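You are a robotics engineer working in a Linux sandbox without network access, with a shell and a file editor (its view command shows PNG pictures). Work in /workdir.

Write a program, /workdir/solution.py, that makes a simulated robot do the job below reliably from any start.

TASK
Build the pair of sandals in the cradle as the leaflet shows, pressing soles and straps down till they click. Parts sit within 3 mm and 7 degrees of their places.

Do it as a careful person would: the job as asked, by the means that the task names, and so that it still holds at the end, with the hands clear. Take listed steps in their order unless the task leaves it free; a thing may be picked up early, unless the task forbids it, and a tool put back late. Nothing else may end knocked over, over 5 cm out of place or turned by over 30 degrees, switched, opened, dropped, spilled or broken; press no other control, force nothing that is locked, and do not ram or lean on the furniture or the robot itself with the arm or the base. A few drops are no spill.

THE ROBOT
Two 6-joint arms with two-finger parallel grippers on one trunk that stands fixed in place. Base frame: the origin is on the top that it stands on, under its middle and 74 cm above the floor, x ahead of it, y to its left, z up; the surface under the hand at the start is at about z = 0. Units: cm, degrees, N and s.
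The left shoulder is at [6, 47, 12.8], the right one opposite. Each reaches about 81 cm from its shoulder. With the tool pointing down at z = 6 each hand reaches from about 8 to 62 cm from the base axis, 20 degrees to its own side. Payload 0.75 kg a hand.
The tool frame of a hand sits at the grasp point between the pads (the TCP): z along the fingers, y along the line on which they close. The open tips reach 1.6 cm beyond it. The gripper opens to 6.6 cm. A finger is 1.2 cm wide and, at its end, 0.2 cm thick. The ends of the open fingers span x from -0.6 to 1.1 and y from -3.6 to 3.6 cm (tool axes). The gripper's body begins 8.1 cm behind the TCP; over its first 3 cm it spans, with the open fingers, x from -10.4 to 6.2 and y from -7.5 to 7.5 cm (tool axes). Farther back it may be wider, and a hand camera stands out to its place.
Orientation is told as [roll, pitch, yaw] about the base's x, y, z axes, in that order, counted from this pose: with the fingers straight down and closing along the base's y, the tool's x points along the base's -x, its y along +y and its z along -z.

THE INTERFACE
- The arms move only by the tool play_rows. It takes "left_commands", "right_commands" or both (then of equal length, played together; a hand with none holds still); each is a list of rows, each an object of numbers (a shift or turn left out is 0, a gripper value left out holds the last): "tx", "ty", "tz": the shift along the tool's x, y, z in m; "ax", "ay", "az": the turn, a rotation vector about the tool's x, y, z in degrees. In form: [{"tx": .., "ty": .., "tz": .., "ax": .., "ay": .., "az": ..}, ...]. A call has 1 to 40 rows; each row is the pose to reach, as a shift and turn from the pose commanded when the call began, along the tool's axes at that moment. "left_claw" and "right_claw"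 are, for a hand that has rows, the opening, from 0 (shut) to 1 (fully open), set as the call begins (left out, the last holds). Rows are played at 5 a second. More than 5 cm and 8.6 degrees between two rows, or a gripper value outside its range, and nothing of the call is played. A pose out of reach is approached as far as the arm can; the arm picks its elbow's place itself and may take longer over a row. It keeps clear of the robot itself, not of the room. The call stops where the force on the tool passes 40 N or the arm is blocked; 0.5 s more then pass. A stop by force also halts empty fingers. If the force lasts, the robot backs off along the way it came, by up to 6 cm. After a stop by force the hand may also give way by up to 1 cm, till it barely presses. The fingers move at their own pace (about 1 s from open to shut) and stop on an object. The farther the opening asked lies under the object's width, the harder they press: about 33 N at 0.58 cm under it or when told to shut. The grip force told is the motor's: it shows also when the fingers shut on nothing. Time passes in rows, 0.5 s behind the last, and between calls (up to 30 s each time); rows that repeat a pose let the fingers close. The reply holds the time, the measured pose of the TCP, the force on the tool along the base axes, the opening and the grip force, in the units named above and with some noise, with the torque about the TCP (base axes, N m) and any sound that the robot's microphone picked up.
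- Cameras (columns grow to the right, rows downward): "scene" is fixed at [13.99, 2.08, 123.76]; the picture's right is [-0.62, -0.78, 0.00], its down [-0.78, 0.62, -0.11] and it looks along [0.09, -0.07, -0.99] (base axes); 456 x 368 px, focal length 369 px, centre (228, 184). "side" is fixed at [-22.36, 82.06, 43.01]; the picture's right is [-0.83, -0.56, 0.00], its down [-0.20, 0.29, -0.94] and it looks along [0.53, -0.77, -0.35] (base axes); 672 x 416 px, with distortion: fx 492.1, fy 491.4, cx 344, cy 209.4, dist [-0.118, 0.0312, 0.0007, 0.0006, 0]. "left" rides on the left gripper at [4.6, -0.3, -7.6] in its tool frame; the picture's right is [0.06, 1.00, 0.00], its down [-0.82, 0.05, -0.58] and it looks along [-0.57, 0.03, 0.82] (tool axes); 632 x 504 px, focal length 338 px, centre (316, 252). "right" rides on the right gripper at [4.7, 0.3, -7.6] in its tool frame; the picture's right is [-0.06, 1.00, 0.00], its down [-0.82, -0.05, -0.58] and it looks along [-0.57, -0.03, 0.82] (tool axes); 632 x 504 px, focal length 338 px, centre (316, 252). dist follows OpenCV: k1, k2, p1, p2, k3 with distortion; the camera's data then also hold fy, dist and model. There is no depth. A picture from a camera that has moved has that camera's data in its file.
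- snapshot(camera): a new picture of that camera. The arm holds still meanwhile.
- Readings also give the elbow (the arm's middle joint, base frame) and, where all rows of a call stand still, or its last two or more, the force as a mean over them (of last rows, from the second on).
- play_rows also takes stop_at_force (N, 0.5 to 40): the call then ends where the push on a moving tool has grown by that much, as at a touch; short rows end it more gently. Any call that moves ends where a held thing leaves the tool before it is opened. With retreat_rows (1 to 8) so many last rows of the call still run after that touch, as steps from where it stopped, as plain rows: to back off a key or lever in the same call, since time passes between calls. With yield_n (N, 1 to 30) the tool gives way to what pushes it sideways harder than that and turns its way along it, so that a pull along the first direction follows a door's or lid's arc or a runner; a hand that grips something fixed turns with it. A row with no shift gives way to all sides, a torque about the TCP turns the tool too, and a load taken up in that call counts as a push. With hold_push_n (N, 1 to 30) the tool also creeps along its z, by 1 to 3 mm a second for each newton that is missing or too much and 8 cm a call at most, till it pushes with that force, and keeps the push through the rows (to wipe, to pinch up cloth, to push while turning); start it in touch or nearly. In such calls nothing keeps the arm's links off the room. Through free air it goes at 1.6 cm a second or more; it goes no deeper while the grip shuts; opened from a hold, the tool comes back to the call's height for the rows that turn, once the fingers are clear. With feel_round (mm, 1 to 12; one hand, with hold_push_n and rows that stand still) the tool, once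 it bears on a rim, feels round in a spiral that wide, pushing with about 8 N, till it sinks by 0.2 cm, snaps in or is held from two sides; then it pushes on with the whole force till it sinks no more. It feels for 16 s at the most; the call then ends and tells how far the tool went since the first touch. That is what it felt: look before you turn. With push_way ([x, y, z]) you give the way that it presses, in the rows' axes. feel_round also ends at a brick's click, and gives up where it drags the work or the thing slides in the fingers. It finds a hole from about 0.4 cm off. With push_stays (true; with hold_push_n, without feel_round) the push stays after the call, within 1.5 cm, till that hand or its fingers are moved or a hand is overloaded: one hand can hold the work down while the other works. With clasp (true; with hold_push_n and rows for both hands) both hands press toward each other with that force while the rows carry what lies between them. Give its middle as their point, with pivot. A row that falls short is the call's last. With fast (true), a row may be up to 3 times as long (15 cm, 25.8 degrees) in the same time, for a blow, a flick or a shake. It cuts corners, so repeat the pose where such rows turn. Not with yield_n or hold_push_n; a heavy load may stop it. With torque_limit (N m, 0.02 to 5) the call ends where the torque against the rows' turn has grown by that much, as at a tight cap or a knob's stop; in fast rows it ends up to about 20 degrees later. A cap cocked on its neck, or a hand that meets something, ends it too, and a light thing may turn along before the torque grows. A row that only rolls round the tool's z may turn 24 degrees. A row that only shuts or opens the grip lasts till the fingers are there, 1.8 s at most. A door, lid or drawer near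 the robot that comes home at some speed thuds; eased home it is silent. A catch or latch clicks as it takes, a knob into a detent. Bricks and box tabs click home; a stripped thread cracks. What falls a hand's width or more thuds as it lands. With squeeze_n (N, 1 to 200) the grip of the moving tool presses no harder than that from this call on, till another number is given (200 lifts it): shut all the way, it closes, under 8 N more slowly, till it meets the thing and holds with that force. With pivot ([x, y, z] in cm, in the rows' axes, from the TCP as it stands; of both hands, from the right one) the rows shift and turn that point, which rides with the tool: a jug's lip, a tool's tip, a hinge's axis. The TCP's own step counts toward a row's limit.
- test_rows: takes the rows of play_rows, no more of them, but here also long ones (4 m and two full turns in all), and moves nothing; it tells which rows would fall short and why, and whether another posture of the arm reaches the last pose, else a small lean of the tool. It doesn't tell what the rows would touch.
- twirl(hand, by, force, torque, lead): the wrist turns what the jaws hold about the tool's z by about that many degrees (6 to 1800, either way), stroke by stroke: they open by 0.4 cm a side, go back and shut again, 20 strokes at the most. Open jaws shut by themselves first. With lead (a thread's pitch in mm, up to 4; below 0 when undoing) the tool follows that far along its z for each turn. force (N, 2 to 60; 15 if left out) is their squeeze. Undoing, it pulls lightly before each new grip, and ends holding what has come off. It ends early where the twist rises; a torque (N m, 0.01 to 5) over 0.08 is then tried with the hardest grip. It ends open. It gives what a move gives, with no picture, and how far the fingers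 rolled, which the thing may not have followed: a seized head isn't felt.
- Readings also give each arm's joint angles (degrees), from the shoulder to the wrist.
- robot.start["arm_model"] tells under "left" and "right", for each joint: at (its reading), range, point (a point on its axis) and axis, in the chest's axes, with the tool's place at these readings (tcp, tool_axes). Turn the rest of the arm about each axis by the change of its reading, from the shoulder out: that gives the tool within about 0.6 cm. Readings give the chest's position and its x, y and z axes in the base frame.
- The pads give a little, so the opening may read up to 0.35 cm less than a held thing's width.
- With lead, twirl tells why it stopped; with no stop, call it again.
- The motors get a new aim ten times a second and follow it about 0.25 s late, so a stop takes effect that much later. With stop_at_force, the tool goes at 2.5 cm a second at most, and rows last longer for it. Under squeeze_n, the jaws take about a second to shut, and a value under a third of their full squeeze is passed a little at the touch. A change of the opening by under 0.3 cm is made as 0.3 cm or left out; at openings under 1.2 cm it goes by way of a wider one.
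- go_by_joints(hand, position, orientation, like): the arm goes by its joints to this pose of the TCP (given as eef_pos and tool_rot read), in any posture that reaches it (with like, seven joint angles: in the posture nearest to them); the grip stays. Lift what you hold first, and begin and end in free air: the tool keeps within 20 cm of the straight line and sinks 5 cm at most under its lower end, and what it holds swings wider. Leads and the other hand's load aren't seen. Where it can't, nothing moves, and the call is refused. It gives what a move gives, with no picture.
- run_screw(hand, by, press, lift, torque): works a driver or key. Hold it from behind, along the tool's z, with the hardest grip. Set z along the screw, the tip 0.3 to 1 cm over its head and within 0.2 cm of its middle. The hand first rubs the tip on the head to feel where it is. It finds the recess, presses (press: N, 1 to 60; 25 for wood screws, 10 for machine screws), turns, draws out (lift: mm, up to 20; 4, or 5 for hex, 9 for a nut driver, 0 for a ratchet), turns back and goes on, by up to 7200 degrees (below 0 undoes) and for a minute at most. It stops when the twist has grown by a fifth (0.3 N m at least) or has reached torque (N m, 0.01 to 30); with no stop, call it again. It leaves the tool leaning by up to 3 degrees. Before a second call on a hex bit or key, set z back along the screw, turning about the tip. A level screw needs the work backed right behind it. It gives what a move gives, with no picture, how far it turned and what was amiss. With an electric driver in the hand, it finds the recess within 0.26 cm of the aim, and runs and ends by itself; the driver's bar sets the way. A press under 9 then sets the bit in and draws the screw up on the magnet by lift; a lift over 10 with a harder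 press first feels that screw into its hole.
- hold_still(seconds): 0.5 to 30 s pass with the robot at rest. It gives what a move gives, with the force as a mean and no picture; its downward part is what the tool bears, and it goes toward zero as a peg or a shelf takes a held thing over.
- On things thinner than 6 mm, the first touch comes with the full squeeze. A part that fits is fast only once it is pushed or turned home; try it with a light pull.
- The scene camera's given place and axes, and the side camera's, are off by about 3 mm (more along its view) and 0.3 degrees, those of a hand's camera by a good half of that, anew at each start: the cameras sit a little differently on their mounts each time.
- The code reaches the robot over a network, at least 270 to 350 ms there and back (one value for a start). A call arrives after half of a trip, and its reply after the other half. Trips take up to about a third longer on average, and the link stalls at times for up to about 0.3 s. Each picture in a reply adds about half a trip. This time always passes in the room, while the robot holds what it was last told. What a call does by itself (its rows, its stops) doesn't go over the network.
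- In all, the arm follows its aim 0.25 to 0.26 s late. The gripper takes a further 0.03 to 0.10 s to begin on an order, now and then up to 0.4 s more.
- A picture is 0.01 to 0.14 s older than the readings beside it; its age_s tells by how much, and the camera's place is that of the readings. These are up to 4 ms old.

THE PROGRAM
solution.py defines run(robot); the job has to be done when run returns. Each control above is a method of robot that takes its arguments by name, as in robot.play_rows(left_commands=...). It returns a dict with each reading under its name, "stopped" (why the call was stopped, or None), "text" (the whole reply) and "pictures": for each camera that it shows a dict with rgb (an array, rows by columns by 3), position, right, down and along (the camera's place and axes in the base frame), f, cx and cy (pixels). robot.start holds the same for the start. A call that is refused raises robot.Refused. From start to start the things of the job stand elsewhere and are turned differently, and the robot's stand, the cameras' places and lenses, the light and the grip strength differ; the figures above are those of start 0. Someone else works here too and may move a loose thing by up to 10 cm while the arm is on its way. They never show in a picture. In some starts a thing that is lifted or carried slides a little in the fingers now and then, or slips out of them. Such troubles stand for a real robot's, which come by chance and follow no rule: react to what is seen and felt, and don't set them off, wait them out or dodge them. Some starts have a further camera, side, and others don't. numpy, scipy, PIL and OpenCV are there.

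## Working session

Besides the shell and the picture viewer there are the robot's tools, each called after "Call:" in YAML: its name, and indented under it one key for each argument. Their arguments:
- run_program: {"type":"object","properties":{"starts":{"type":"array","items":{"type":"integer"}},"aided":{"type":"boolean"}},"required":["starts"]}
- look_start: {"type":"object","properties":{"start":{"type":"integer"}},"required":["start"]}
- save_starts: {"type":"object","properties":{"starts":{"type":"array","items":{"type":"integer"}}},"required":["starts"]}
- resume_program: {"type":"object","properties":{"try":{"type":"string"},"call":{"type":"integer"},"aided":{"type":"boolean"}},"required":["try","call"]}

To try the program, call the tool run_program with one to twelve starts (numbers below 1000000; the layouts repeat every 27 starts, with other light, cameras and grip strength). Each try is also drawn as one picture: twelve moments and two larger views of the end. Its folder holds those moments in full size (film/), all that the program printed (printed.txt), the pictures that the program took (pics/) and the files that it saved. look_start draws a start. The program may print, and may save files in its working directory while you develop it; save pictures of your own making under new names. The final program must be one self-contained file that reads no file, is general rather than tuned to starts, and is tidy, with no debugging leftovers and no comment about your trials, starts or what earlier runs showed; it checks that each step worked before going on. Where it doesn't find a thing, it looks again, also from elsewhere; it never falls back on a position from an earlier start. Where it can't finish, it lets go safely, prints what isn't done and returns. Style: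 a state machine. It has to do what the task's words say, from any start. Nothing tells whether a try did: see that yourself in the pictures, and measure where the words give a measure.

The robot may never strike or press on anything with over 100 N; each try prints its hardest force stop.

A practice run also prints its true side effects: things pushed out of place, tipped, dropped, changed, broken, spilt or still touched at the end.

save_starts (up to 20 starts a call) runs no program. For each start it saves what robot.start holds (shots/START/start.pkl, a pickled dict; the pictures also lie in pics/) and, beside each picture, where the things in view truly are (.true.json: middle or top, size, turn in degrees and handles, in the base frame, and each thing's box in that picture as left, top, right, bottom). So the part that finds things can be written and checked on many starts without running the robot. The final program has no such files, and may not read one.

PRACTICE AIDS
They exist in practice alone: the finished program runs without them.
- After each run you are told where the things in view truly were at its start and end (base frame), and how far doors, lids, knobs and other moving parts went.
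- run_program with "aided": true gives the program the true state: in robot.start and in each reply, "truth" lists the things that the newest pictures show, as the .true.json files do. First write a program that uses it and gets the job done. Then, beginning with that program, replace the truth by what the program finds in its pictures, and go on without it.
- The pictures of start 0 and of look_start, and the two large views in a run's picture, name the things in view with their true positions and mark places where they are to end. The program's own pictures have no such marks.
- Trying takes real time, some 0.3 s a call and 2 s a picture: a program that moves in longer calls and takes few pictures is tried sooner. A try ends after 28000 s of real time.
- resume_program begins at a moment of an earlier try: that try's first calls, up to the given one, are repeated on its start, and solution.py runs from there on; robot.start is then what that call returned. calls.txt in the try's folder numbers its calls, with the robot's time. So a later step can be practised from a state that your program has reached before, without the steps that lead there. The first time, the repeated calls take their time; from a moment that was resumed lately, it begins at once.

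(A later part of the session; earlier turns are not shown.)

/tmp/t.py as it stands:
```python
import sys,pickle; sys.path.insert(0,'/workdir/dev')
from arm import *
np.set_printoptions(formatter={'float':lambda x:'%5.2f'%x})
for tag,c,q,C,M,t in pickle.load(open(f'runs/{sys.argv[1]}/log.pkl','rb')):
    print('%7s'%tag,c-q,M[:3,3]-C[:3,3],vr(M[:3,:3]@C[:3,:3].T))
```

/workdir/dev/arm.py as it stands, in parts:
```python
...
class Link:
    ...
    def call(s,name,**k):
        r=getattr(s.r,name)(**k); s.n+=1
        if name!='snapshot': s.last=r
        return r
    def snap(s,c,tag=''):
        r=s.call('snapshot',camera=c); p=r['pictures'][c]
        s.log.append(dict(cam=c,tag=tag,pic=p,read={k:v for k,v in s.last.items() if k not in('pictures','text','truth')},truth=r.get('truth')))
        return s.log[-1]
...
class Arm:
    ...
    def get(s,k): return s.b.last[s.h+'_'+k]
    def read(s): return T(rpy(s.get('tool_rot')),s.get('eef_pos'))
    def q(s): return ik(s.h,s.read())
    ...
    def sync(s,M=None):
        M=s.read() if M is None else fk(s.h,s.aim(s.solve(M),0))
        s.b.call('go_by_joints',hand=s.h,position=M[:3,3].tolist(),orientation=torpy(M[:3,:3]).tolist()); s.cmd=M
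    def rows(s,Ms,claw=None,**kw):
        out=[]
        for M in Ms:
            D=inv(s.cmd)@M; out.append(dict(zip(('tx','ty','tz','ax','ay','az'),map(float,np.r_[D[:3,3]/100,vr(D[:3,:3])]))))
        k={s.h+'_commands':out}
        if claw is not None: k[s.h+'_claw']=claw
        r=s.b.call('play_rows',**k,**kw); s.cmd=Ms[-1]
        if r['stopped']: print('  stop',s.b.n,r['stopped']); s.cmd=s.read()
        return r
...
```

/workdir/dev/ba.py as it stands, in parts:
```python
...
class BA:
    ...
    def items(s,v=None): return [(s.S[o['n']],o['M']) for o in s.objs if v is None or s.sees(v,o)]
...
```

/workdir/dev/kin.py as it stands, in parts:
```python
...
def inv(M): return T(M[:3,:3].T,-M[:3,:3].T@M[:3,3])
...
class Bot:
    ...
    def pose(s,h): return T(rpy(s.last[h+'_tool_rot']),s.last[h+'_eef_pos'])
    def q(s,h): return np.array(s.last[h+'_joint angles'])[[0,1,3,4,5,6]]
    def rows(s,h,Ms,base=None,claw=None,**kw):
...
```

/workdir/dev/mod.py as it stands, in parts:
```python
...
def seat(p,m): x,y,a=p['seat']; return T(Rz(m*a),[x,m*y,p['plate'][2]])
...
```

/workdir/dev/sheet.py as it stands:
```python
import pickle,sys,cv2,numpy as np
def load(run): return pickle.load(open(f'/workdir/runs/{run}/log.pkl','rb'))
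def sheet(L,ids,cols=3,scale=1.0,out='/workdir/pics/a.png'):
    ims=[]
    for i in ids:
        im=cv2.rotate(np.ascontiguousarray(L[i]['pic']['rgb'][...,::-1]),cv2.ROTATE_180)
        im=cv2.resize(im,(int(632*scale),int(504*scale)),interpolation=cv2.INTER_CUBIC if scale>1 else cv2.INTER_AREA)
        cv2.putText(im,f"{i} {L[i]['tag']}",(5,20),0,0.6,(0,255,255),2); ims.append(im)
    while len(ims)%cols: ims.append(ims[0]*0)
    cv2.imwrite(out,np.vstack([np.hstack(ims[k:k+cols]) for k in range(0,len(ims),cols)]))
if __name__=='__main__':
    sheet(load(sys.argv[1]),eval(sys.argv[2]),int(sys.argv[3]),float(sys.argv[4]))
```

```bash
cd /workdir; python3 /tmp/t.py 013_start0
```

```text
  still [-0.37 -0.36 -0.43 -0.27  0.17  0.11] [-0.41 -0.07 -0.63] [ 0.65  0.44 -0.51]
  still [-0.37 -0.45 -0.34 -0.27  0.07  0.11] [-0.40 -0.07 -0.66] [ 0.73  0.44 -0.44]
  still [-0.36 -0.45 -0.40 -0.26  0.13  0.08] [-0.39 -0.06 -0.69] [ 0.73  0.44 -0.44]
  still [-0.35 -0.47 -0.38 -0.25  0.04  0.08] [-0.38 -0.03 -0.70] [ 0.80  0.44 -0.37]
  still [-0.32 -0.41 -0.55 -0.23  0.19  0.10] [-0.37 -0.01 -0.73] [ 0.80  0.44 -0.47]
  still [-0.32 -0.40 -0.60 -0.22  0.23  0.07] [-0.37 -0.00 -0.75] [ 0.80  0.44 -0.47]
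  still [-0.33 -0.46 -0.54 -0.22  0.12  0.06] [-0.37  0.01 -0.77] [ 0.88  0.44 -0.40]
  still [-0.31 -0.46 -0.59 -0.21  0.16  0.04] [-0.36  0.02 -0.79] [ 0.88  0.44 -0.40]
  still [-0.31 -0.47 -0.61 -0.20  0.19  0.02] [-0.36  0.02 -0.81] [ 0.88  0.44 -0.40]
  still [-0.31 -0.52 -0.59 -0.19  0.11  0.00] [-0.35  0.04 -0.84] [ 0.95  0.45 -0.34]
   row1 [-0.29 -0.51 -0.62 -0.18  0.14 -0.00] [-0.34  0.05 -0.85] [ 0.95  0.45 -0.34]
   row1 [-0.29 -0.51 -0.63 -0.18  0.15 -0.02] [-0.34  0.05 -0.86] [ 0.95  0.45 -0.34]
   row1 [-0.28 -0.51 -0.68 -0.17  0.19 -0.04] [-0.33  0.06 -0.88] [ 0.95  0.45 -0.34]
   row1 [-0.26 -0.58 -0.53 -0.29  0.05  0.07] [-0.33  0.06 -0.89] [ 1.02  0.55 -0.27]
   row1 [-0.22 -0.57 -0.61 -0.28  0.12  0.05] [-0.30  0.08 -0.92] [ 1.02  0.55 -0.27]
   row1 [-0.22 -0.58 -0.62 -0.27  0.13  0.04] [-0.30  0.08 -0.93] [ 1.02  0.55 -0.27]
   row1 [-0.20 -0.54 -0.69 -0.26  0.24  0.10] [-0.29  0.08 -0.94] [ 1.02  0.55 -0.37]
   row1 [-0.20 -0.53 -0.74 -0.25  0.27  0.08] [-0.29  0.09 -0.95] [ 1.02  0.55 -0.37]
   row1 [-0.20 -0.54 -0.75 -0.25  0.28  0.07] [-0.29  0.09 -0.96] [ 1.02  0.55 -0.37]
   row1 [-0.18 -0.53 -0.78 -0.24  0.31  0.06] [-0.28  0.10 -0.97] [ 1.02  0.55 -0.37]
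   row1 [-0.20 -0.54 -0.76 -0.25  0.29  0.05] [-0.29  0.09 -0.97] [ 1.02  0.55 -0.37]
   row1 [-0.20 -0.62 -0.65 -0.25  0.17  0.08] [-0.28  0.09 -0.98] [ 1.10  0.55 -0.30]
   row6 [-0.19 -0.61 -0.70 -0.24  0.20  0.05] [-0.28  0.10 -1.00] [ 1.10  0.55 -0.30]
   row6 [-0.18 -0.62 -0.71 -0.24  0.22  0.05] [-0.27  0.10 -1.01] [ 1.10  0.55 -0.30]
   row6 [-0.17 -0.61 -0.73 -0.24  0.24  0.05] [-0.26  0.11 -1.01] [ 1.10  0.55 -0.30]
   row6 [-0.17 -0.61 -0.74 -0.23  0.25  0.04] [-0.26  0.11 -1.02] [ 1.10  0.55 -0.30]
   row6 [-0.16 -0.62 -0.74 -0.23  0.27  0.04] [-0.25  0.11 -1.03] [ 1.10  0.55 -0.30]
   row6 [-0.16 -0.68 -0.69 -0.23  0.16  0.03] [-0.25  0.12 -1.05] [ 1.17  0.55 -0.24]
   row6 [-0.15 -0.69 -0.69 -0.23  0.18  0.03] [-0.24  0.12 -1.06] [ 1.17  0.55 -0.24]
   row6 [-0.13 -0.76 -0.65 -0.22  0.21  0.02] [-0.22  0.10 -1.10] [ 1.17  0.55 -0.24]
   row6 [-0.12 -0.75 -0.69 -0.21  0.24  0.01] [-0.21  0.11 -1.11] [ 1.17  0.55 -0.24]
   row6 [-0.12 -0.76 -0.70 -0.21  0.25 -0.00] [-0.21  0.11 -1.12] [ 1.17  0.55 -0.24]
   row6 [-0.11 -0.76 -0.69 -0.21  0.26  0.01] [-0.20  0.11 -1.12] [ 1.17  0.55 -0.24]
   row6 [-0.11 -0.77 -0.70 -0.20  0.27 -0.00] [-0.20  0.11 -1.13] [ 1.17  0.55 -0.24]
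   top2 [ 0.32 -0.40 -0.52 -0.24 -0.13  0.03] [ 0.16  0.32 -0.71] [ 0.95  0.46  0.42]
  down2 [ 0.30 -0.11 -0.82 -0.37  0.27  0.05] [ 0.09  0.31 -0.64] [ 0.65  0.56  0.15]
  down2 [ 0.28 -0.27 -0.57 -0.28  0.26  0.15] [ 0.11  0.22 -0.62] [ 0.65  0.46  0.06]
  down2 [ 0.29 -0.37 -0.29 -0.43 -0.01  0.25] [ 0.11  0.23 -0.59] [ 0.73  0.56  0.22]
   top2 [ 0.28 -0.39 -0.62 -0.37  0.54  0.12] [ 0.10  0.10 -0.78] [ 0.58  0.56 -0.11]
  down2 [ 0.29 -0.34 -0.36 -0.43  0.33  0.36] [ 0.11  0.11 -0.60] [ 0.58  0.56 -0.11]
  down2 [ 0.24 -0.36 -0.42 -0.30  0.36  0.24] [ 0.09  0.11 -0.62] [ 0.58  0.46 -0.11]
  down2 [ 0.23 -0.12 -0.74 -0.27  0.35  0.10] [ 0.05  0.25 -0.58] [ 0.58  0.46 -0.01]
   top2 [ 0.17 -0.44 -0.12 -0.54 -0.10  0.45] [ 0.00  0.10 -0.59] [ 0.80  0.66 -0.01]
  down2 [ 0.19 -0.44 -0.13 -0.44 -0.16  0.44] [ 0.04  0.15 -0.57] [ 0.88  0.56  0.06]
  down2 [ 0.16 -0.41 -0.29 -0.31 -0.08  0.30] [ 0.03  0.18 -0.60] [ 0.88  0.46  0.06]
  down2 [ 0.13 -0.57  0.06 -0.36 -0.29  0.36] [ 0.03  0.12 -0.56] [ 0.88  0.46  0.16]
   top2 [-0.23 -0.18 -0.45 -0.64 -0.00  0.28] [-0.38  0.02 -0.56] [ 0.65  0.76 -0.33]
  down2 [-0.20 -0.40 -0.36 -0.50  0.10  0.26] [-0.32 -0.03 -0.68] [ 0.72  0.66 -0.36]
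  down2 [-0.23 -0.42 -0.37 -0.28 -0.05  0.09] [-0.29  0.03 -0.65] [ 0.80  0.46 -0.20]
  down2 [-0.24 -0.44 -0.02 -0.37 -0.29  0.33] [-0.29 -0.01 -0.49] [ 0.80  0.46 -0.20]
   top2 [ 0.32 -0.41 -0.25 -0.63  0.09  0.23] [ 0.09  0.14 -0.65] [ 0.58  0.76  0.19]
  down2 [ 0.32 -0.50 -0.18 -0.41 -0.10  0.24] [ 0.15  0.20 -0.64] [ 0.80  0.56  0.29]
  down2 [ 0.29 -0.49  0.08 -0.48 -0.38  0.35] [ 0.13  0.20 -0.50] [ 0.80  0.56  0.39]
  down2 [ 0.27 -0.31 -0.28 -0.45 -0.25  0.22] [ 0.09  0.30 -0.53] [ 0.80  0.56  0.39]
   top8 [ 0.22 -0.43 -0.32 -0.29 -0.05  0.16] [ 0.09  0.18 -0.63] [ 0.80  0.46  0.19]
  down8 [ 0.21 -0.39 -0.15 -0.34 -0.11  0.31] [ 0.08  0.15 -0.51] [ 0.73  0.46  0.12]
  down8 [ 0.22 -0.37 -0.26 -0.33 -0.06  0.33] [ 0.08  0.19 -0.55] [ 0.80  0.46  0.09]
  down8 [ 0.18 -0.33 -0.41 -0.30 -0.17  0.16] [ 0.04  0.28 -0.59] [ 0.87  0.46  0.26]
   top8 [-0.16 -0.14 -0.39 -0.66  0.01  0.32] [-0.33  0.03 -0.50] [ 0.57  0.76 -0.30]
  down8 [-0.13 -0.14 -0.60 -0.62  0.12  0.14] [-0.31  0.09 -0.60] [ 0.57  0.76 -0.20]
  down8 [-0.12 -0.21 -0.38 -0.55 -0.00  0.31] [-0.27  0.07 -0.52] [ 0.65  0.66 -0.23]
  down8 [-0.06 -0.06 -0.73 -0.29  0.14  0.29] [-0.19  0.20 -0.53] [ 0.80  0.46 -0.30]
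   top8 [ 0.33 -0.30 -0.29 -0.53 -0.10  0.18] [ 0.12  0.24 -0.56] [ 0.65  0.66  0.35]
  down8 [ 0.34 -0.29 -0.27 -0.56  0.12  0.37] [ 0.12  0.17 -0.54] [ 0.58  0.66  0.09]
  down8 [ 0.32 -0.09 -0.59 -0.53  0.21  0.29] [ 0.08  0.27 -0.53] [ 0.58  0.66  0.09]
  down8 [ 0.30 -0.21 -0.37 -0.45  0.02  0.32] [ 0.10  0.25 -0.49] [ 0.65  0.56  0.15]
   top8 [ 0.23 -0.25 -0.48 -0.29 -0.20  0.03] [ 0.08  0.30 -0.56] [ 0.80  0.46  0.39]
  down8 [ 0.24 -0.30 -0.45 -0.29 -0.10  0.10] [ 0.09  0.27 -0.59] [ 0.80  0.46  0.29]
  down8 [ 0.20 -0.20 -0.57 -0.19  0.06  0.11] [ 0.07  0.26 -0.54] [ 0.73  0.36  0.12]
  down8 [ 0.23 -0.15 -0.57 -0.31  0.05  0.20] [ 0.06  0.29 -0.52] [ 0.73  0.46  0.12]
   top8 [ 0.22  0.02 -0.84 -0.51  0.39  0.17] [-0.01  0.23 -0.57] [ 0.50  0.66 -0.08]
  down8 [ 0.21 -0.02 -0.82 -0.29  0.31  0.31] [ 0.03  0.26 -0.54] [ 0.73  0.46 -0.18]
  down8 [ 0.24 -0.08 -0.64 -0.31  0.25  0.42] [ 0.06  0.24 -0.50] [ 0.73  0.46 -0.18]
  down8 [ 0.22 -0.06 -0.75 -0.29  0.24  0.28] [ 0.04  0.29 -0.53] [ 0.73  0.46 -0.08]
  top34 [ 0.21  0.09 -0.88 -0.52  0.39  0.33] [-0.03  0.24 -0.53] [ 0.58  0.66 -0.21]
 down34 [ 0.23 -0.35 -0.52 -0.37 -0.02  0.49] [ 0.06  0.26 -0.69] [ 1.10  0.56 -0.04]
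 down34 [ 0.19 -0.36 -0.53 -0.26 -0.12  0.41] [ 0.05  0.30 -0.68] [ 1.17  0.46  0.03]
 down34 [ 0.15 -0.26 -0.60 -0.27 -0.20  0.26] [ 0.00  0.35 -0.63] [ 1.10  0.46  0.16]
  top34 [ 0.29 -0.04 -0.68 -0.19 -0.05  0.26] [ 0.13  0.36 -0.47] [ 0.88  0.36  0.16]
 down34 [ 0.25 -0.33 -0.54 -0.16  0.04  0.35] [ 0.12  0.26 -0.64] [ 1.02  0.36 -0.01]
 down34 [ 0.26 -0.15 -0.71 -0.27  0.17  0.33] [ 0.08  0.30 -0.60] [ 0.88  0.46 -0.04]
 down34 [ 0.18 -0.03 -0.96 -0.24  0.08  0.26] [ 0.00  0.41 -0.62] [ 1.02  0.46 -0.01]
  top34 [ 0.47 -0.16 -0.34 -0.66 -0.15  0.52] [ 0.19  0.34 -0.49] [ 0.80  0.76  0.29]
 down34 [ 0.44 -0.22 -0.60 -0.59  0.07  0.51] [ 0.16  0.35 -0.67] [ 0.95  0.76  0.12]
 down34 [ 0.38 -0.19 -0.87 -0.54  0.25  0.46] [ 0.10  0.38 -0.78] [ 1.03  0.76 -0.01]
 down34 [ 0.37 -0.27 -0.37 -0.65 -0.12  0.70] [ 0.11  0.33 -0.59] [ 1.03  0.76  0.09]
  top34 [ 0.38 -0.09 -0.48 -0.65 -0.03  0.79] [ 0.11  0.31 -0.50] [ 0.95  0.76 -0.08]
 down34 [ 0.36 -0.07 -0.51 -0.66  0.10  0.94] [ 0.09  0.28 -0.49] [ 0.95  0.75 -0.28]
 down34 [ 0.33 -0.13 -0.50 -0.64  0.01  0.74] [ 0.07  0.31 -0.54] [ 0.95  0.76 -0.08]
 down34 [ 0.37 -0.09 -0.57 -0.64  0.20  0.91] [ 0.09  0.30 -0.54] [ 0.95  0.75 -0.28]
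  top34 [ 0.33  0.13 -1.11 -0.37  0.42  0.26] [ 0.09  0.37 -0.59] [ 0.73  0.56 -0.08]
 down34 [ 0.33  0.15 -1.13 -0.36  0.42  0.48] [ 0.08  0.39 -0.58] [ 0.88  0.55 -0.24]
 down34 [ 0.31  0.06 -0.97 -0.27  0.47  0.49] [ 0.10  0.32 -0.55] [ 0.80  0.45 -0.31]
 down34 [ 0.29  0.08 -0.93 -0.27  0.42  0.52] [ 0.08  0.33 -0.51] [ 0.80  0.45 -0.31]
```

```bash
cd /workdir
python3 - <<'E'
import cv2,numpy as np
ims=[cv2.resize(cv2.imread(f'/workdir/shots/{s}/pics/000_scene.png'),(304,245),interpolation=cv2.INTER_AREA) for s in range(25)]
cv2.imwrite('/workdir/pics/a.png',np.vstack([np.hstack(ims[k:k+5]) for k in range(0,25,5)]))
E
```

```text
(no output)
```

View /workdir/pics/a.png

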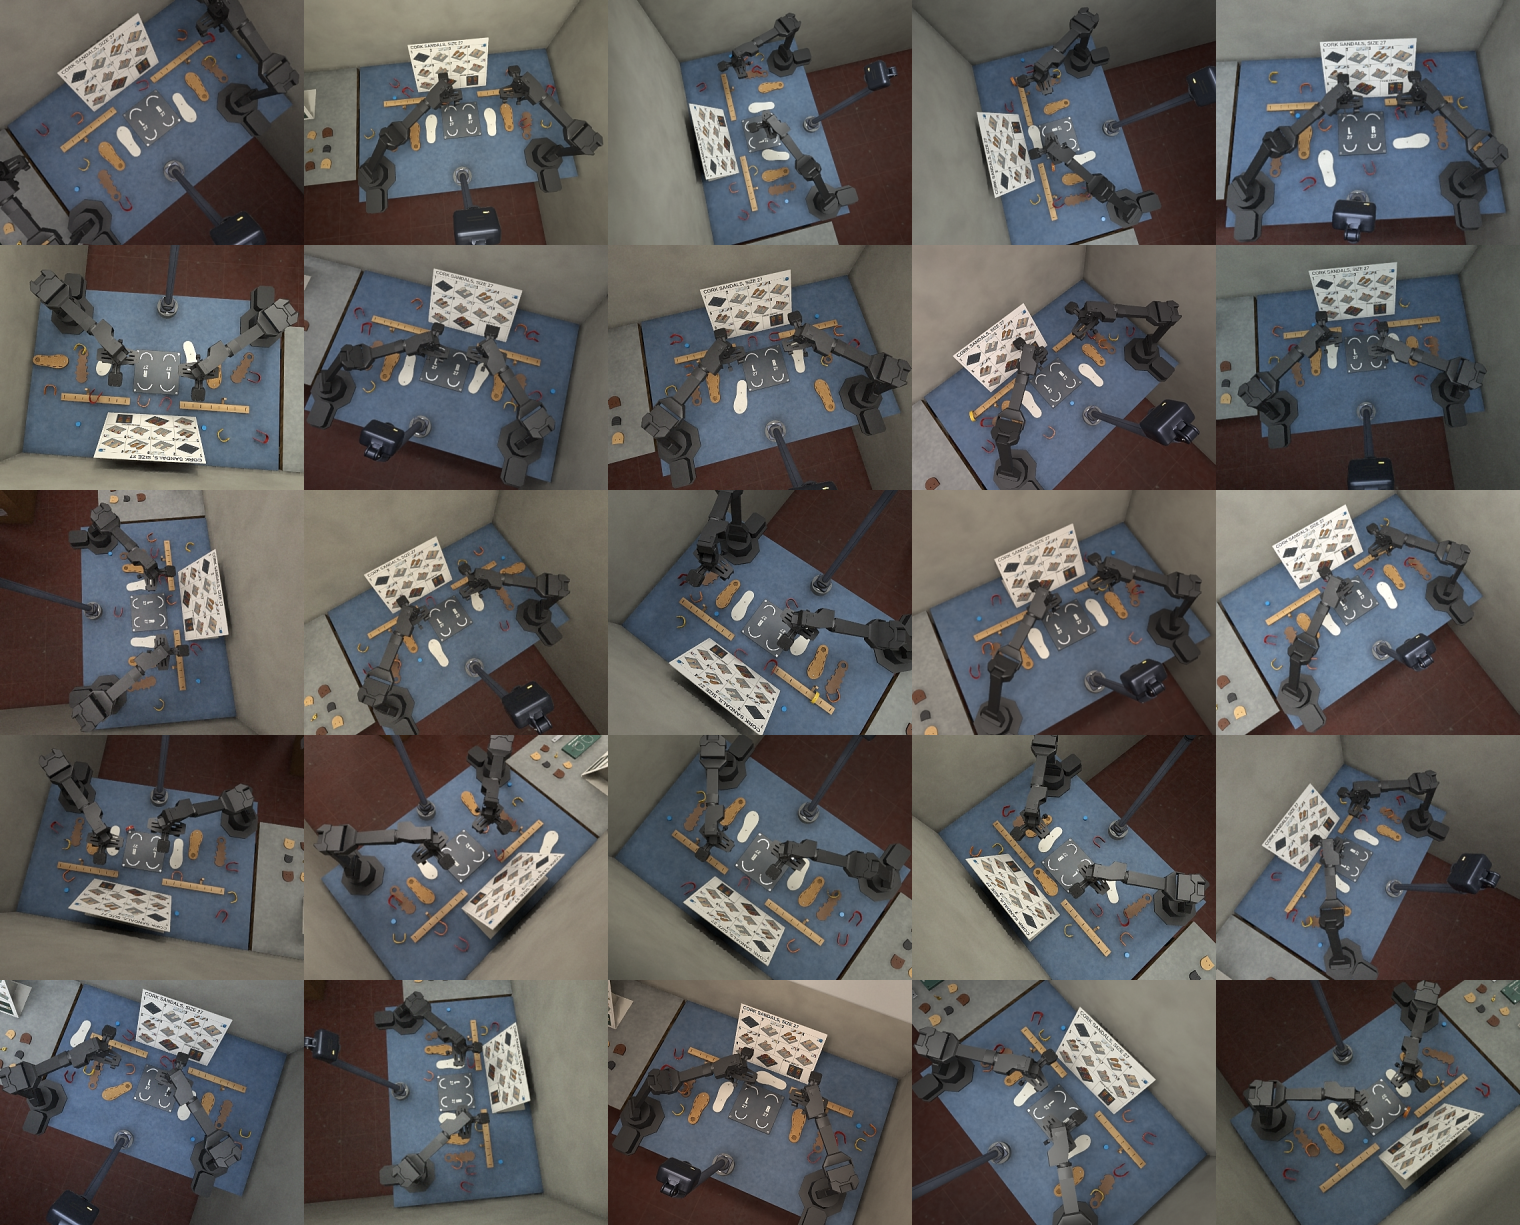

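```bash
mkdir -p /workdir/src; cd /workdir; cat > src/a_geometry.py <<'E'
"""Builds the pair of sandals in the cradle, in the order of the leaflet.

Lengths are in cm and angles in degrees. A pose is a 4 x 4 matrix.
"""
import itertools
from dataclasses import dataclass, field

import cv2
import numpy as np
from numpy.linalg import inv, norm
from scipy.interpolate import CubicSpline
from scipy.optimize import least_squares
from scipy.spatial.transform import Rotation


class Trouble(Exception):
    """A step didn't work out."""


# ------------------------------------------------------------------ geometry

X, Y, Z = 0, 1, 2


def spin(axis, degrees):
    angle = np.radians(degrees)
    i, j = (axis + 1) % 3, (axis + 2) % 3
    pose = np.zeros(np.shape(angle) + (4, 4))
    pose[..., 3, 3] = pose[..., axis, axis] = 1
    pose[..., i, i] = pose[..., j, j] = np.cos(angle)
    pose[..., j, i], pose[..., i, j] = np.sin(angle), -np.sin(angle)
    return pose


def shift(x=0.0, y=0.0, z=0.0):
    pose = np.tile(np.eye(4), np.broadcast(x, y, z).shape + (1, 1))
    pose[..., X, 3], pose[..., Y, 3], pose[..., Z, 3] = x, y, z
    return pose


def to_pose(step):
    """The pose for six numbers: a shift and a rotation vector."""
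    pose = shift(*step[:3])
    pose[:3, :3] = cv2.Rodrigues(np.radians(step[3:]))[0]
    return pose


def to_step(pose):
    return np.r_[pose[:3, 3], Rotation.from_matrix(pose[:3, :3]).as_rotvec(degrees=True)]


def put(pose, points):
    moved = np.asarray(points, float) @ np.swapaxes(pose[..., :3, :3], -1, -2)
    return moved + (pose[..., None, :3, 3] if np.ndim(points) > 1 else pose[..., :3, 3])


def raised(pose, height):
    return shift(z=height) @ pose


def apart(first, second):
    """The distance and the angle between two poses."""
    step = to_step(inv(first) @ second)
    return norm(step[:3]), norm(step[3:])


def unit(vectors):
    return vectors / np.maximum(norm(vectors, axis=-1, keepdims=True), 1e-12)


def grid(*axes):
    return np.stack(np.meshgrid(*axes, indexing="ij"), -1).reshape(-1, len(axes))


DOWN = spin(Y, 180)
E
cat > src/d_arm.py <<'E'
from a_geometry import *
# ---------------------------------------------------------------------- arms

LOWEST = np.array([-165, -95, 12, -150, 14, -168])
HIGHEST = np.array([165, 66, 168, 150, 121, 168])
SAG = np.array([0, 0.095, 0.115, 0.25, 0, 0])
PLAY = np.array([0.25, 0.15, 0, 0.19, 0.13, 0.3])
PLAY_PER_LOAD = np.array([0, 0.045, 0.076, 0, 0, 0])


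class Link:
    """The robot, with its last readings and what it has heard."""

    def __init__(self, robot):
        self.robot, self.readings, self.clicks = robot, robot.start, 0

    def call(self, control, **arguments):
        try:
            reply = getattr(self.robot, control)(**arguments)
        except self.robot.Refused as refusal:
            raise Trouble(f"{control} was refused: {refusal}") from None
        if control != "snapshot":
            self.readings = reply
        self.clicks += any(word in str(reply.get("heard")) for word in ("snap", "click"))
        return reply


class Stopped(Trouble):
    """The robot ended a move early."""


class Arm:
    """One arm. A posture is six joint angles as the motors read them."""

    def __init__(self, link, hand):
        self.link, self.hand = link, hand
        self.side = 1 if hand == "left" else -1
        self.shoulder = np.array([6, 47 * self.side, 12.8])
        self.errors = np.zeros(14)
        self.lens = None
        self.command = None

    def reading(self, name):
        return self.link.readings[f"{self.hand}_{name}"]

    def links(self, posture):
        """The frames of the six joints and of the tool, along the last axis but two."""
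        q = np.moveaxis(posture, -1, 0)
        steps = (shift(*self.shoulder) @ spin(Z, q[0]), spin(Y, q[1]), shift(6, 0, 30) @ spin(Y, q[2] - 90),
                 shift(30) @ spin(X, q[3]), spin(Y, q[4]), spin(X, q[5]), shift(19.97) @ spin(Y, 90))
        return np.stack(list(itertools.accumulate(steps, np.matmul)), -3)

    def nominal(self, posture):
        return self.links(posture)[..., 6, :, :]

    def load(self, posture):
        """Roughly the torque of the arm's weight on each joint."""
        frames = self.links(posture)
        at = frames[..., :6, :3, 3]
        axes = np.stack([frames[..., j, :3, k] for j, k in enumerate((Z, Y, Y, X, Y, X))], -2)
        weights = ((0.139, at[..., 2, :]), (0.072, at[..., 3, :]), (0.12, put(frames[..., 6, :, :], [-1, 0, -12])))
        return sum(mass * np.cross(axes, point[..., None, :] - at)[..., Z] * (np.arange(6) < carriers)
                   for (mass, point), carriers in zip(weights, (2, 3, 6)))

    def bend(self, posture, errors):
        return errors[:6] + np.r_[0, errors[6], errors[7] - 0.065, 0, 0, 0] * self.load(posture)

    def tool(self, posture, errors=None):
        """Where the tool truly is at this posture."""
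        errors = self.errors if errors is None else errors
        return self.nominal(posture + self.bend(posture, errors)) @ to_pose(errors[8:])

    def invert(self, pose):
        """The joint angles for a nominal pose; NaN where it is out of reach."""
        wrist = pose[..., :3, 3] - 19.97 * pose[..., :3, Z] - self.shoulder
        upper, reach = np.hypot(6, 30), norm(wrist, axis=-1)
        reach = np.where(reach < upper + 29.9, reach, np.nan)
        crook = np.degrees(np.arctan2(6, 30))
        base = np.degrees(np.arctan2(wrist[..., Y], wrist[..., X]))
        lift = np.degrees(np.arccos(wrist[..., Z] / reach) - np.arccos((36 + reach ** 2) / (2 * upper * reach))) - crook
        elbow = 180 + crook - np.degrees(np.arccos((1836 - reach ** 2) / (60 * upper)))
        rest = spin(Y, 90 - lift - elbow) @ spin(Z, -base) @ pose @ spin(Y, -90)
        wrist = np.degrees([np.arctan2(rest[..., 1, 0], -rest[..., 2, 0]), np.arccos(np.clip(rest[..., 0, 0], -1, 1)),
                            np.arctan2(rest[..., 0, 1], rest[..., 0, 2])])
        return np.stack([base, lift, elbow, *wrist], -1)

    def solve(self, pose):
        """The posture that truly puts the tool at this pose."""
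        posture = self.invert(pose @ inv(to_pose(self.errors[8:])))
        return posture - self.bend(posture, self.errors)

    def told_pose(self):
        roll, pitch, yaw = self.reading("tool_rot")
        return shift(*self.reading("eef_pos")) @ spin(Z, yaw) @ spin(Y, pitch) @ spin(X, roll) @ DOWN

    @property
    def posture(self):
        """The joint readings, sharpened by the finer reading of the tool's pose."""
        q = np.delete(self.reading("joint angles"), 2) * [-self.side, 1, 1, -self.side, 1, -self.side]
        poses = self.nominal(q + np.r_[np.zeros((1, 6)), 0.1 * np.eye(6)])
        weight = np.array([3, 3, 3, 1, 1, 1])
        back = inv(poses[0])
        slopes = np.array([to_step(back @ pose) * weight / 0.1 for pose in poses[1:]])
        return q + np.linalg.solve(slopes @ slopes.T + np.eye(6), slopes @ (to_step(back @ self.told_pose()) * weight))

    @property
    def pose(self):
        return self.tool(self.posture)

    def lead(self, posture, way):
        """What to command so that soft, sticking joints that move this way arrive at the posture."""
        load = self.load(posture)
        return posture + SAG * load + way * (PLAY + PLAY_PER_LOAD * np.abs(load))

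    def anchor(self):
        """Makes the commanded pose known. The hand must be in free air."""
        self.command = self.lead(self.posture, 0)
        pose = self.nominal(self.command)
        angles = Rotation.from_matrix((pose @ DOWN)[:3, :3]).as_euler("xyz", degrees=True)
        self.link.call("go_by_joints", hand=self.hand, position=pose[:3, 3].tolist(), orientation=angles.tolist())

    def play(self, commands, opening=None, **options):
        """Plays commanded postures as rows."""
        rows = [self.command]
        for command in commands:
            distance, angle = apart(self.nominal(rows[-1]), self.nominal(command))
            count = int(max(distance / 4, angle / 7, np.abs(command - rows[-1]).max() / 7)) + 1
            rows += list(np.linspace(rows[-1], command, count + 1)[1:])
        if opening is not None:
            options[f"{self.hand}_claw"] = float(np.clip(opening / 6.6, 0, 1))
        for first in range(1, len(rows), 40):
            batch = np.array(rows[first:first + 40])
            steps = [to_step(pose) / [100, 100, 100, 1, 1, 1] for pose in inv(self.nominal(self.command)) @ self.nominal(batch)]
            options[f"{self.hand}_commands"] = [dict(zip(("tx", "ty", "tz", "ax", "ay", "az"), step.tolist())) for step in steps]
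            stopped = self.link.call("play_rows", **options)["stopped"]
            self.command = self.posture if stopped else batch[-1]
            if stopped:
                raise Stopped(stopped)

    def follow(self, postures, opening=None):
        if np.isnan(postures).any():
            raise Trouble("a pose is out of reach")
        last, commands = self.posture, []
        way = np.sign(self.command - self.lead(last, 0))
        for posture in postures:
            way = np.where(np.abs(posture - last) > 0.02, np.sign(posture - last), way)
            commands.append(self.lead(posture, way))
            last = posture
        self.play(commands, opening)

    def straight(self, start, goal, pace):
        step = to_step(inv(start) @ goal)
        count = int(max(norm(step[:3]) / pace, norm(step[3:]) / 6)) + 1
        return self.solve(np.array([start @ to_pose(step * (k + 1) / count) for k in range(count)]))

    def line(self, goal, pace=1.5, opening=None):
        self.follow(self.straight(self.pose, goal, pace), opening)

    def sink(self, depth, pace=0.3):
        """Lowers the command straight down, leaving each joint's lead as it is."""
        pose, count = self.pose, int(abs(depth) / pace) + 1
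        postures = self.solve(raised(pose, -np.linspace(0, depth, count + 1)))
        if np.isnan(postures).any():
            raise Trouble("a pose is out of reach")
        self.play(self.command + postures[1:] - postures[0])

    def close_in(self, goal, point, tolerance):
        """Brings a point of the tool to where it is at goal, from above and with no joint turning back on the way."""
        end = self.solve(goal)
        step = self.solve(raised(goal, 0.5)) - end
        backward = np.array([put(self.tool(end + nudge), point)[X] for nudge in np.eye(6)]) < put(goal, point)[X]
        way = np.where(np.abs(step) > 0.06, np.sign(step), np.where(backward, 1, -1))
        step = way * np.maximum(np.abs(step), 0.3)
        for _ in range(5):
            self.follow([end + k * step for k in (4, 3, 2)])
            for k in (1, 0):
                move = -way * np.maximum(-way * (end + k * step - self.posture), 0)
                self.play([self.command + move / 2, self.command + move])
            miss = put(self.pose, point) - put(goal, point)
            if norm(miss[:2] / tolerance) < 1:
                break
        return miss

    def grip(self, opening, force=200):
        self.play([self.command] * 7, opening, squeeze_n=force)
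        return self.reading("opening")
E
cat > dev/rig.py <<'E'
import sys,pickle; sys.path[:0]=['/workdir/src']
from d_arm import *
import d_arm
np.set_printoptions(precision=2,suppress=True,linewidth=200)
class Rig(Link):
    def __init__(s,robot): super().__init__(robot); s.log=[]; s.n=0
    def call(s,c,**k):
        r=super().call(c,**k); s.n+=1
        if r.get('heard'): print('  heard',s.n,r['heard'])
        return r
    def snap(s,c,tag=''):
        r=s.call('snapshot',camera=c)
        s.log.append(dict(cam=c,tag=tag,pic=r['pictures'][c],read={k:v for k,v in s.readings.items() if k not in('pictures','text','truth')},truth=r.get('truth'))); return s.log[-1]
    def save(s): pickle.dump(s.log,open('log.pkl','wb'))
def cal0(b):
    Xs,m=pickle.load(open('/workdir/dev/cal0.pkl','rb')); out=[]
    for h in('left','right'):
        a=Arm(b,h); x=Xs[h]; s=-a.side; a.errors=np.r_[x[:6]*[s,1,1,s,1,s],x[7],x[8]+.065,x[12:]]; a.lens=m[h][1]; out.append(a)
    return out
def swing(a,M,opening=None):
    q0=a.posture; q=a.solve(M); A=a.pose; n=int(max(np.abs(q-q0).max()/4,apart(A,M)[0]/2.5))+1
    P=a.tool(np.linspace(q0,q,n+1)[1:]); P[:,2,3]=np.maximum(P[:,2,3],min(A[2,3],M[2,3])); a.follow(a.solve(P),opening)
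def say(a,tag,M):
    P=a.pose; print(a.link.n,tag,P[:3,3]-M[:3,3],to_step(P@inv(M))[3:],'F',a.reading('contact_force'),a.reading('opening'))
def tr(e,name,near=(0,0)):
    c=[t for t in e['truth'] if name in t['name']]
    return min(c,key=lambda t:norm(np.array(t['centre'][:2])-near[:2]))
def tell(e,name,near): t=tr(e,name,near); print('   ',t['name'],t['centre'],t['yaw'],t['tilt']); return t
def look(target,dist,az,el,roll=0):
    R=spin(Z,az)@spin(Y,-el)@spin(Z,roll)@spin(Y,35)@DOWN; c=np.array(target)-dist*R[:3,:3]@[-.57,0,.82]
    return shift(*(c-R[:3,:3]@[4.65,0,-7.6]))@R
E
cat > /tmp/t.py <<'E'
import sys; sys.path.insert(0,'/workdir/dev')
from rig import *
import arm,kin,time
d=pickle.load(open('/workdir/shots/2/start.pkl','rb'))
print(type(pickle.load(open('/workdir/runs/012_start0/log.pkl','rb'))[0]['truth']))
class R: start=d
b=Rig(R); L,Rr=cal0(b); Xs,m=pickle.load(open('/workdir/dev/cal0.pkl','rb'))
for a in (L,Rr):
    o=arm.Arm(arm.Link(R),a.hand,Xs[a.hand]); print(a.posture,o.q(),a.load(a.posture),arm.weight(a.hand,o.q()),apart(a.pose,o.pose()),a.solve(a.pose)-a.posture)
t=time.time(); [L.pose for i in range(100)]; print(time.time()-t)
E
python3 /tmp/t.py
```

```text
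<class 'list'>
[-64.22  41.47  29.91  -0.06 109.94 -63.67] [ 64.24  41.44  29.96   0.   109.94  63.63] [  0.   -13.55  -5.49   0.1   -0.03  -0.  ] [ -0.   -13.55  -5.49  -0.1   -0.03   0.  ] (np.float64(0.013734027739249472), np.float64(0.07568241387081806)) [ 0. -0. -0.  0.  0. -0.]
[20.99 -6.36 93.07  0.   94.42 20.84] [21.01 -6.45 93.2  -0.02 94.33 20.91] [ 0.   -6.72 -5.84 -0.04 -0.09  0.  ] [ 0.   -6.7  -5.84 -0.04 -0.09  0.  ] (np.float64(0.03215090519475937), np.float64(0.07874036893275788)) [ 0.  0. -0.  0.  0.  0.]
0.07217741012573242
```

```bash
cd /workdir; cat > solution.py <<'E'
import sys,pickle; sys.path.insert(0,'/workdir/dev')
from rig import *
from mod import seat
def run(robot):
    P,objs,_=pickle.load(open('/workdir/dev/ba4.pkl','rb')); O={o['n']:o['M'] for o in objs}
    b=Rig(robot); L,R=cal0(b)
    try:
        S=O['cradle']@seat(P,1); SL=np.reshape(P['slots'],(4,4)); L.anchor()
        def strap(name,k,beta,roll,zg,sq,H0,xg=-.1):
            M=O[name]
            if name!='heel' and M[2,0]>0: M=M@spin(Z,180)
            G=shift(xg,0,zg)@spin(Y,-beta)@DOWN@spin(Z,roll)@shift(-.28,0,-1.3); back=lambda M,d:M@shift(z=-d)
            swing(L,raised(L.pose,6)); swing(L,raised(M@G,12),6.6); L.line(raised(M@G,3)); b.snap('left','pre'); print(L.close_in(raised(M@G,1.5),np.zeros(3),.2)); L.sink(1.5); say(L,'at',M@G)
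            L.grip(0,sq); H=inv(L.pose)@M; H[1,3]=0
            L.line(raised(M@G,12)); b.snap('left','held')
            goal=S@shift(SL[k,0],SL[k,1],2.33+.7); D=goal@inv(H); swing(L,raised(D,12)); L.line(raised(D,2))
            e=b.snap('left','over'); t=tell(e,name,goal[:3,3]); f=tell(e,'left footbed',goal[:3,3])
            if name!='heel':
                d=np.array(t['centre'])-put(L.pose@H,[0,0,H0/2]); d2=np.array(f['centre'])-S[:3,3]; print('   off',d,d2); d=(d2-d)*[1,.6,0]; D=shift(*d)@D
            print('miss',L.close_in(raised(D,.25),H[:3,3],[.12,.06])); b.snap('left','near'); b.snap('right','near')
            for z in range(6):
                L.sink(.6); say(L,'down',D)
                if L.reading('contact_force')[2]>14: break
            tell(b.snap('right','pushed'),name,goal[:3,3]); b.snap('left','pushed')
            if name=='heel':
                L.grip(0,200); n=b.clicks
                for i in range(4):
                    L.sink(.6); say(L,'push',D)
                    if b.clicks>n or L.reading('contact_force')[2]>33: break
                tell(b.snap('right','pushed'),name,goal[:3,3])
            A=L.pose; L.line(A); L.grip(L.reading('opening')+1.2); L.line(back(A,5)); tell(b.snap('right','free'),name,goal[:3,3]); L.line(raised(back(A,5),5))
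            if name=='heel': return
            D=S@shift(SL[k,0],SL[k,1],2.33+H0-.8)@DOWN@shift(-.28,0,-1.8); swing(L,raised(D,5),1.3); L.close_in(raised(D,.8),np.zeros(3),.15); n=b.clicks
            for i in range(9):
                L.sink(.7); say(L,'press',D)
                if b.clicks>n or L.reading('contact_force')[2]>33: break
            tell(b.snap('right','pressed'),name,goal[:3,3])
            L.line(raised(D,6))
        strap('toe',3,42,180,2.6,15,4.0)
        strap('middle',2,60,0,3.,15,4.8)
        strap('ankle',1,50,0,3.4,15,5.8)
        strap('heel',0,-10,0,4.2,20,5.2,0)
    finally: b.save()
E
```

```text
(no output)
```

Call:
resume_program:
  try: "011_start0"
  call: 173
  aided: true

```text
start 0: the program crashed; ended at 368 s after 45 calls; force stops 0; side effects: none; picture: runs/014_start0/film.png
truly, at the start (base frame, cm): left outsole middle [25.0, 8.5, 0.8], turned -3.0 degrees; heel cushion middle [22.3, 42.5, 0.8], turned -6.0 degrees; right outsole middle [21.1, -24.1, 0.8], turned 175.0 degrees; heel cushion middle [24.3, -63.4, 0.8], turned -152.0 degrees; left cork midsole middle [24.4, 19.6, 0.9], turned 5.0 degrees; left footbed middle [13.8, 29.2, 0.4], turned -4.0 degrees; heel strap middle [1.5, 28.0, 0.9], turned 0.0 degrees; ankle strap middle [56.3, 38.8, 0.8], turned 138.0 degrees; middle strap middle [50.5, 21.3, 0.8], turned 147.0 degrees; toe strap middle [29.3, 32.6, 0.8], turned 53.0 degrees; right cork midsole middle [25.4, -36.2, 0.9], turned -5.0 degrees; right footbed middle [26.4, -49.3, 0.4], turned 5.0 degrees; heel strap middle [41.2, -57.1, 0.9], turned 57.0 degrees; ankle strap middle [43.3, -15.0, 0.8], turned -165.0 degrees; middle strap middle [51.7, -47.8, 0.8], turned 104.0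 degrees; toe strap middle [31.5, -50.3, 1.5], turned 58.0 degrees
truly, at the end (base frame, cm): left outsole middle [27.3, -2.5, 2.0], turned 0.0 degrees; heel cushion middle [21.0, -2.6, 3.4], turned -8.0 degrees; right outsole middle [21.1, -24.1, 0.8], turned 175.0 degrees; heel cushion middle [24.3, -63.4, 0.8], turned -152.0 degrees; left cork midsole middle [27.3, -2.5, 3.0], turned 1.0 degrees; left footbed middle [27.3, -2.5, 3.9], turned 1.0 degrees; heel strap middle [1.5, 28.0, 0.9], turned 0.0 degrees; ankle strap middle [56.3, 38.8, 0.8], turned 138.0 degrees; middle strap middle [50.5, 21.3, 0.8], turned 147.0 degrees; toe strap middle [32.4, -2.6, 4.5], turned -179.0 degrees; right cork midsole middle [25.4, -36.2, 0.9], turned -5.0 degrees; right footbed middle [26.4, -49.3, 0.4], turned 5.0 degrees; heel strap middle [41.2, -57.1, 0.9], turned 57.0 degrees; ankle strap middle [43.3, -15.0, 0.8], turned -165.0 degrees; middle strap middle [51.7, -47.8, 0.8], turned 104.0 degrees; toe strap middle [31.5, -50.3, 1.5], turned 58.0 degrees
[-0.03 -0.03 -0.08]
9 at [-0.02 -0.07  0.02] [0.08 0.21 0.12] F [-0.1, -0.8, 3.2] 6.6
    toe strap [32.4, -2.7, 8.3] -180.0 0
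    left footbed [27.2, -2.5, 3.9] 0.0 0
   off [ 0.11 -0.07  0.  ] [-0.02 -0.06  2.78]
miss [0.01 0.03 0.03]
22 down [-0.    0.06 -0.5 ] [-0.34 -0.14  0.08] F [-0.1, -0.7, 3.7] 5.37
23 down [ 0.04  0.06 -1.04] [-0.25 -0.13  0.1 ] F [-0.8, 0.4, 3.1] 5.37
24 down [ 0.07  0.06 -1.51] [-0.38 -0.16  0.11] F [0.3, -1.1, 2.6] 5.37
25 down [ 0.08 -0.01 -1.58] [-0.63 -0.53  0.12] F [-1.8, 0.1, 8.4] 5.37
26 down [ 0.12 -0.05 -1.61] [-0.77 -0.92  0.22] F [-5.0, 7.3, 14.2] 5.41
    toe strap [32.5, -2.6, 4.6] -179.0 1
    toe strap [32.4, -2.6, 4.7] -179.0 0
38 press [0.02 0.11 0.09] [-0.17  0.19  0.35] F [7.5, -14.4, 0.5] 1.33
39 press [ 0.04  0.08 -0.14] [-0.58 -0.03  0.34] F [6.5, -12.3, 4.0] 1.33
40 press [ 0.04  0.1  -0.14] [-1.04 -0.26  0.39] F [4.3, -8.0, 6.6] 1.33
41 press [ 0.04  0.1  -0.15] [-1.53 -0.55  0.38] F [3.7, -7.9, 11.2] 1.39
42 press [ 0.1  -0.   -0.13] [-2.09 -0.82  0.38] F [1.1, -2.4, 14.5] 1.39
  heard 43 snap
43 press [ 0.02  0.09 -0.26] [-2.21 -0.8   0.37] F [-0.7, 0.9, 17.6] 1.43
    toe strap [32.4, -2.6, 4.5] -179.0 2
Traceback (most recent call last):
  File "solution.py", line 40, in run
    strap('middle',2,60,0,3.,15,4.8)
    ~~~~~^^^^^^^^^^^^^^^^^^^^^^^^^^^
  File "solution.py", line 13, in strap
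    swing(L,raised(L.pose,6)); swing(L,raised(M@G,12),6.6); L.line(raised(M@G,3)); b.snap('left','pre'); print(L.close_in(raised(M@G,1.5),np.zeros(3),.2)); L.sink(1.5); say(L,'at',M@G)
    ~~~~~^^^^^^^^^^^^^^^^^^^^
  File "/workdir/dev/rig.py", line 21, in swing
    q0=a.posture; q=a.solve(M); A=a.pose; n=int(max(np.abs(q-q0).max()/4,apart(A,M)[0]/2.5))+1
                                            ~~~^^^^^^^^^^^^^^^^^^^^^^^^^^^^^^^^^^^^^^^^^^^^^
ValueError: cannot convert float NaN to integer
```

```bash
cd /workdir; tail -2 runs/014_start0/calls.txt; python3 - <<'E'
s=open('solution.py').read()
s=s.replace("        strap('toe',3,42,180,2.6,15,4.0)\n        strap('middle',2,60,0,3.,15,4.8)\n","")
s=s.replace("swing(L,raised(L.pose,6)); swing(L,raised(M@G,12),6.6)","swing(L,shift(28,15,18)@DOWN); swing(L,raised(M@G,10),6.6)").replace("swing(L,raised(D,12))","swing(L,raised(D,8))")
s=s.replace("@DOWN@shift(-.28,0,-1.8); swing(L,raised(D,5),1.3)","@spin(X,-8)@DOWN@shift(-.28,0,-1.8); swing(L,raised(D,4),0)").replace("L.line(raised(D,6))","L.line(raised(D,4))")
open('solution.py','w').write(s)
E
```

```text
217 365.9 s snapshot
218 368.1 s play_rows
```

Call:
resume_program:
  try: "014_start0"
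  call: 218
  aided: true

```text
start 0: the program ran to its end; ended at 518 s after 89 calls; force stops 0; side effects: none; picture: runs/015_start0/film.png
truly, at the start (base frame, cm): left outsole middle [25.0, 8.5, 0.8], turned -3.0 degrees; heel cushion middle [22.3, 42.5, 0.8], turned -6.0 degrees; right outsole middle [21.1, -24.1, 0.8], turned 175.0 degrees; heel cushion middle [24.3, -63.4, 0.8], turned -152.0 degrees; left cork midsole middle [24.4, 19.6, 0.9], turned 5.0 degrees; left footbed middle [13.8, 29.2, 0.4], turned -4.0 degrees; heel strap middle [1.5, 28.0, 0.9], turned 0.0 degrees; ankle strap middle [56.3, 38.8, 0.8], turned 138.0 degrees; middle strap middle [50.5, 21.3, 0.8], turned 147.0 degrees; toe strap middle [29.3, 32.6, 0.8], turned 53.0 degrees; right cork midsole middle [25.4, -36.2, 0.9], turned -5.0 degrees; right footbed middle [26.4, -49.3, 0.4], turned 5.0 degrees; heel strap middle [41.2, -57.1, 0.9], turned 57.0 degrees; ankle strap middle [43.3, -15.0, 0.8], turned -165.0 degrees; middle strap middle [51.7, -47.8, 0.8], turned 104.0 degrees; toe strap middle [31.5, -50.3, 1.5], turned 58.0 degrees
truly, at the end (base frame, cm): left outsole middle [27.3, -2.5, 2.0], turned 0.0 degrees; heel cushion middle [21.0, -2.5, 3.4], turned -7.0 degrees; right outsole middle [21.1, -24.1, 0.8], turned 175.0 degrees; heel cushion middle [24.3, -63.4, 0.8], turned -152.0 degrees; left cork midsole middle [27.3, -2.5, 3.0], turned 1.0 degrees; left footbed middle [27.3, -2.5, 3.9], turned 1.0 degrees; heel strap middle [21.4, -2.4, 5.1], turned 1.0 degrees; ankle strap middle [26.6, -2.3, 5.4], turned -179.0 degrees; middle strap middle [50.5, 21.3, 0.8], turned 147.0 degrees; toe strap middle [32.4, -2.6, 4.5], turned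 -179.0 degrees; right cork midsole middle [25.4, -36.2, 0.9], turned -5.0 degrees; right footbed middle [26.4, -49.3, 0.4], turned 5.0 degrees; heel strap middle [41.2, -57.1, 0.9], turned 57.0 degrees; ankle strap middle [43.3, -15.0, 0.8], turned -165.0 degrees; middle strap middle [51.7, -47.8, 0.8], turned 104.0 degrees; toe strap middle [31.5, -50.3, 1.5], turned 58.0 degrees
[ 0.11 -0.04  0.04]
10 at [ 0.08 -0.07 -0.08] [-0.11  0.06  0.08] F [1.3, -1.2, 2.3] 6.56
    ankle strap [26.6, -2.2, 9.0] 180.0 0
    left footbed [27.3, -2.5, 3.9] 1.0 0
   off [ 0.16  0.08 -0.17] [ 0.08 -0.06  2.78]
miss [-0.03  0.01 -0.02]
29 down [-0.04  0.12 -0.4 ] [-0.23 -0.22 -0.3 ] F [-0.8, 3.0, 2.6] 4.62
30 down [-0.04  0.1  -0.78] [-0.12 -0.28 -0.18] F [-1.8, 3.9, 4.8] 4.62
31 down [-0.08  0.06 -1.37] [-0.36 -0.26  0.03] F [-1.0, -1.9, 4.7] 4.62
32 down [-0.11  0.03 -1.4 ] [-0.57 -0.81 -0.09] F [-3.0, 0.5, 9.8] 4.62
33 down [-0.07 -0.   -1.42] [-0.76 -1.14 -0.01] F [-4.0, 3.6, 13.3] 4.62
  heard 34 snap
34 down [-0.04  0.02 -1.61] [-0.74 -1.61  0.  ] F [-5.3, 7.6, 17.7] 4.62
    ankle strap [26.6, -2.2, 5.4] -180.0 2
    ankle strap [26.6, -2.2, 5.4] -180.0 0
46 press [ 0.03 -0.09  0.02] [-0.06 -0.07  0.3 ] F [0.5, -0.5, 3.5] 0.0
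47 press [ 0.01 -0.05 -0.2 ] [-0.37 -0.1   0.39] F [2.2, -2.6, 11.7] 0.0
48 press [-0.01 -0.14 -0.17] [-0.87 -0.12  0.48] F [-0.4, 1.8, 16.1] 0.0
49 press [-0.02 -0.19 -0.16] [-1.56 -0.34  0.57] F [-3.5, 3.9, 20.7] 0.0
50 press [-0.02 -0.21 -0.16] [-2.13 -0.48  0.66] F [-2.4, 6.6, 27.5] 0.0
51 press [-0.05 -0.3  -0.15] [-2.64 -0.56  0.64] F [-4.3, 8.5, 35.2] 0.0
    ankle strap [26.6, -2.4, 5.5] -179.0 2
[-0.11  0.01  0.04]
61 at [-0.04  0.08 -0.04] [-0.06 -0.09 -0.03] F [-1.0, -0.1, 2.7] 6.6
    heel strap [21.7, -2.4, 8.6] 1.0 1
    left footbed [27.3, -2.5, 3.9] 1.0 0
miss [-0.03 -0.05  0.06]
73 down [-0.01 -0.04 -0.12] [-0.14 -0.04 -0.05] F [0.0, -0.9, 2.1] 4.28
74 down [ 0.03 -0.06 -0.79] [-0.11 -0.03 -0.08] F [-0.2, -0.7, 2.7] 4.28
75 down [-0.03 -0.04 -1.38] [-0.14  0.15  0.02] F [0.0, -1.2, 3.0] 4.28
76 down [-0.04 -0.07 -1.69] [-0.21  0.14  0.01] F [1.6, -3.3, 9.0] 4.28
77 down [-0.03 -0.07 -1.72] [-0.63  0.14 -0.11] F [1.2, -3.5, 14.1] 4.28
    heel strap [21.4, -2.5, 5.2] 1.0 1
81 push [-0.04 -0.04 -1.73] [-1.    0.01 -0.01] F [0.3, -0.3, 19.2] 4.25
82 push [-0.04 -0.05 -1.74] [-1.01  0.   -0.06] F [-2.4, 7.1, 21.3] 4.25
  heard 83 snap
83 push [-0.06 -0.08 -1.88] [-1.38 -0.09 -0.01] F [-1.9, 6.1, 27.0] 4.25
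    heel strap [21.4, -2.5, 5.1] 1.0 0
    heel strap [21.4, -2.4, 5.1] 1.0 0
```

```bash
cd /workdir; python3 dev/sheet.py 015_start0 "[0,1,3,5,8,9,10,12,16]" 3 0.72
```

```text
(no output)
```

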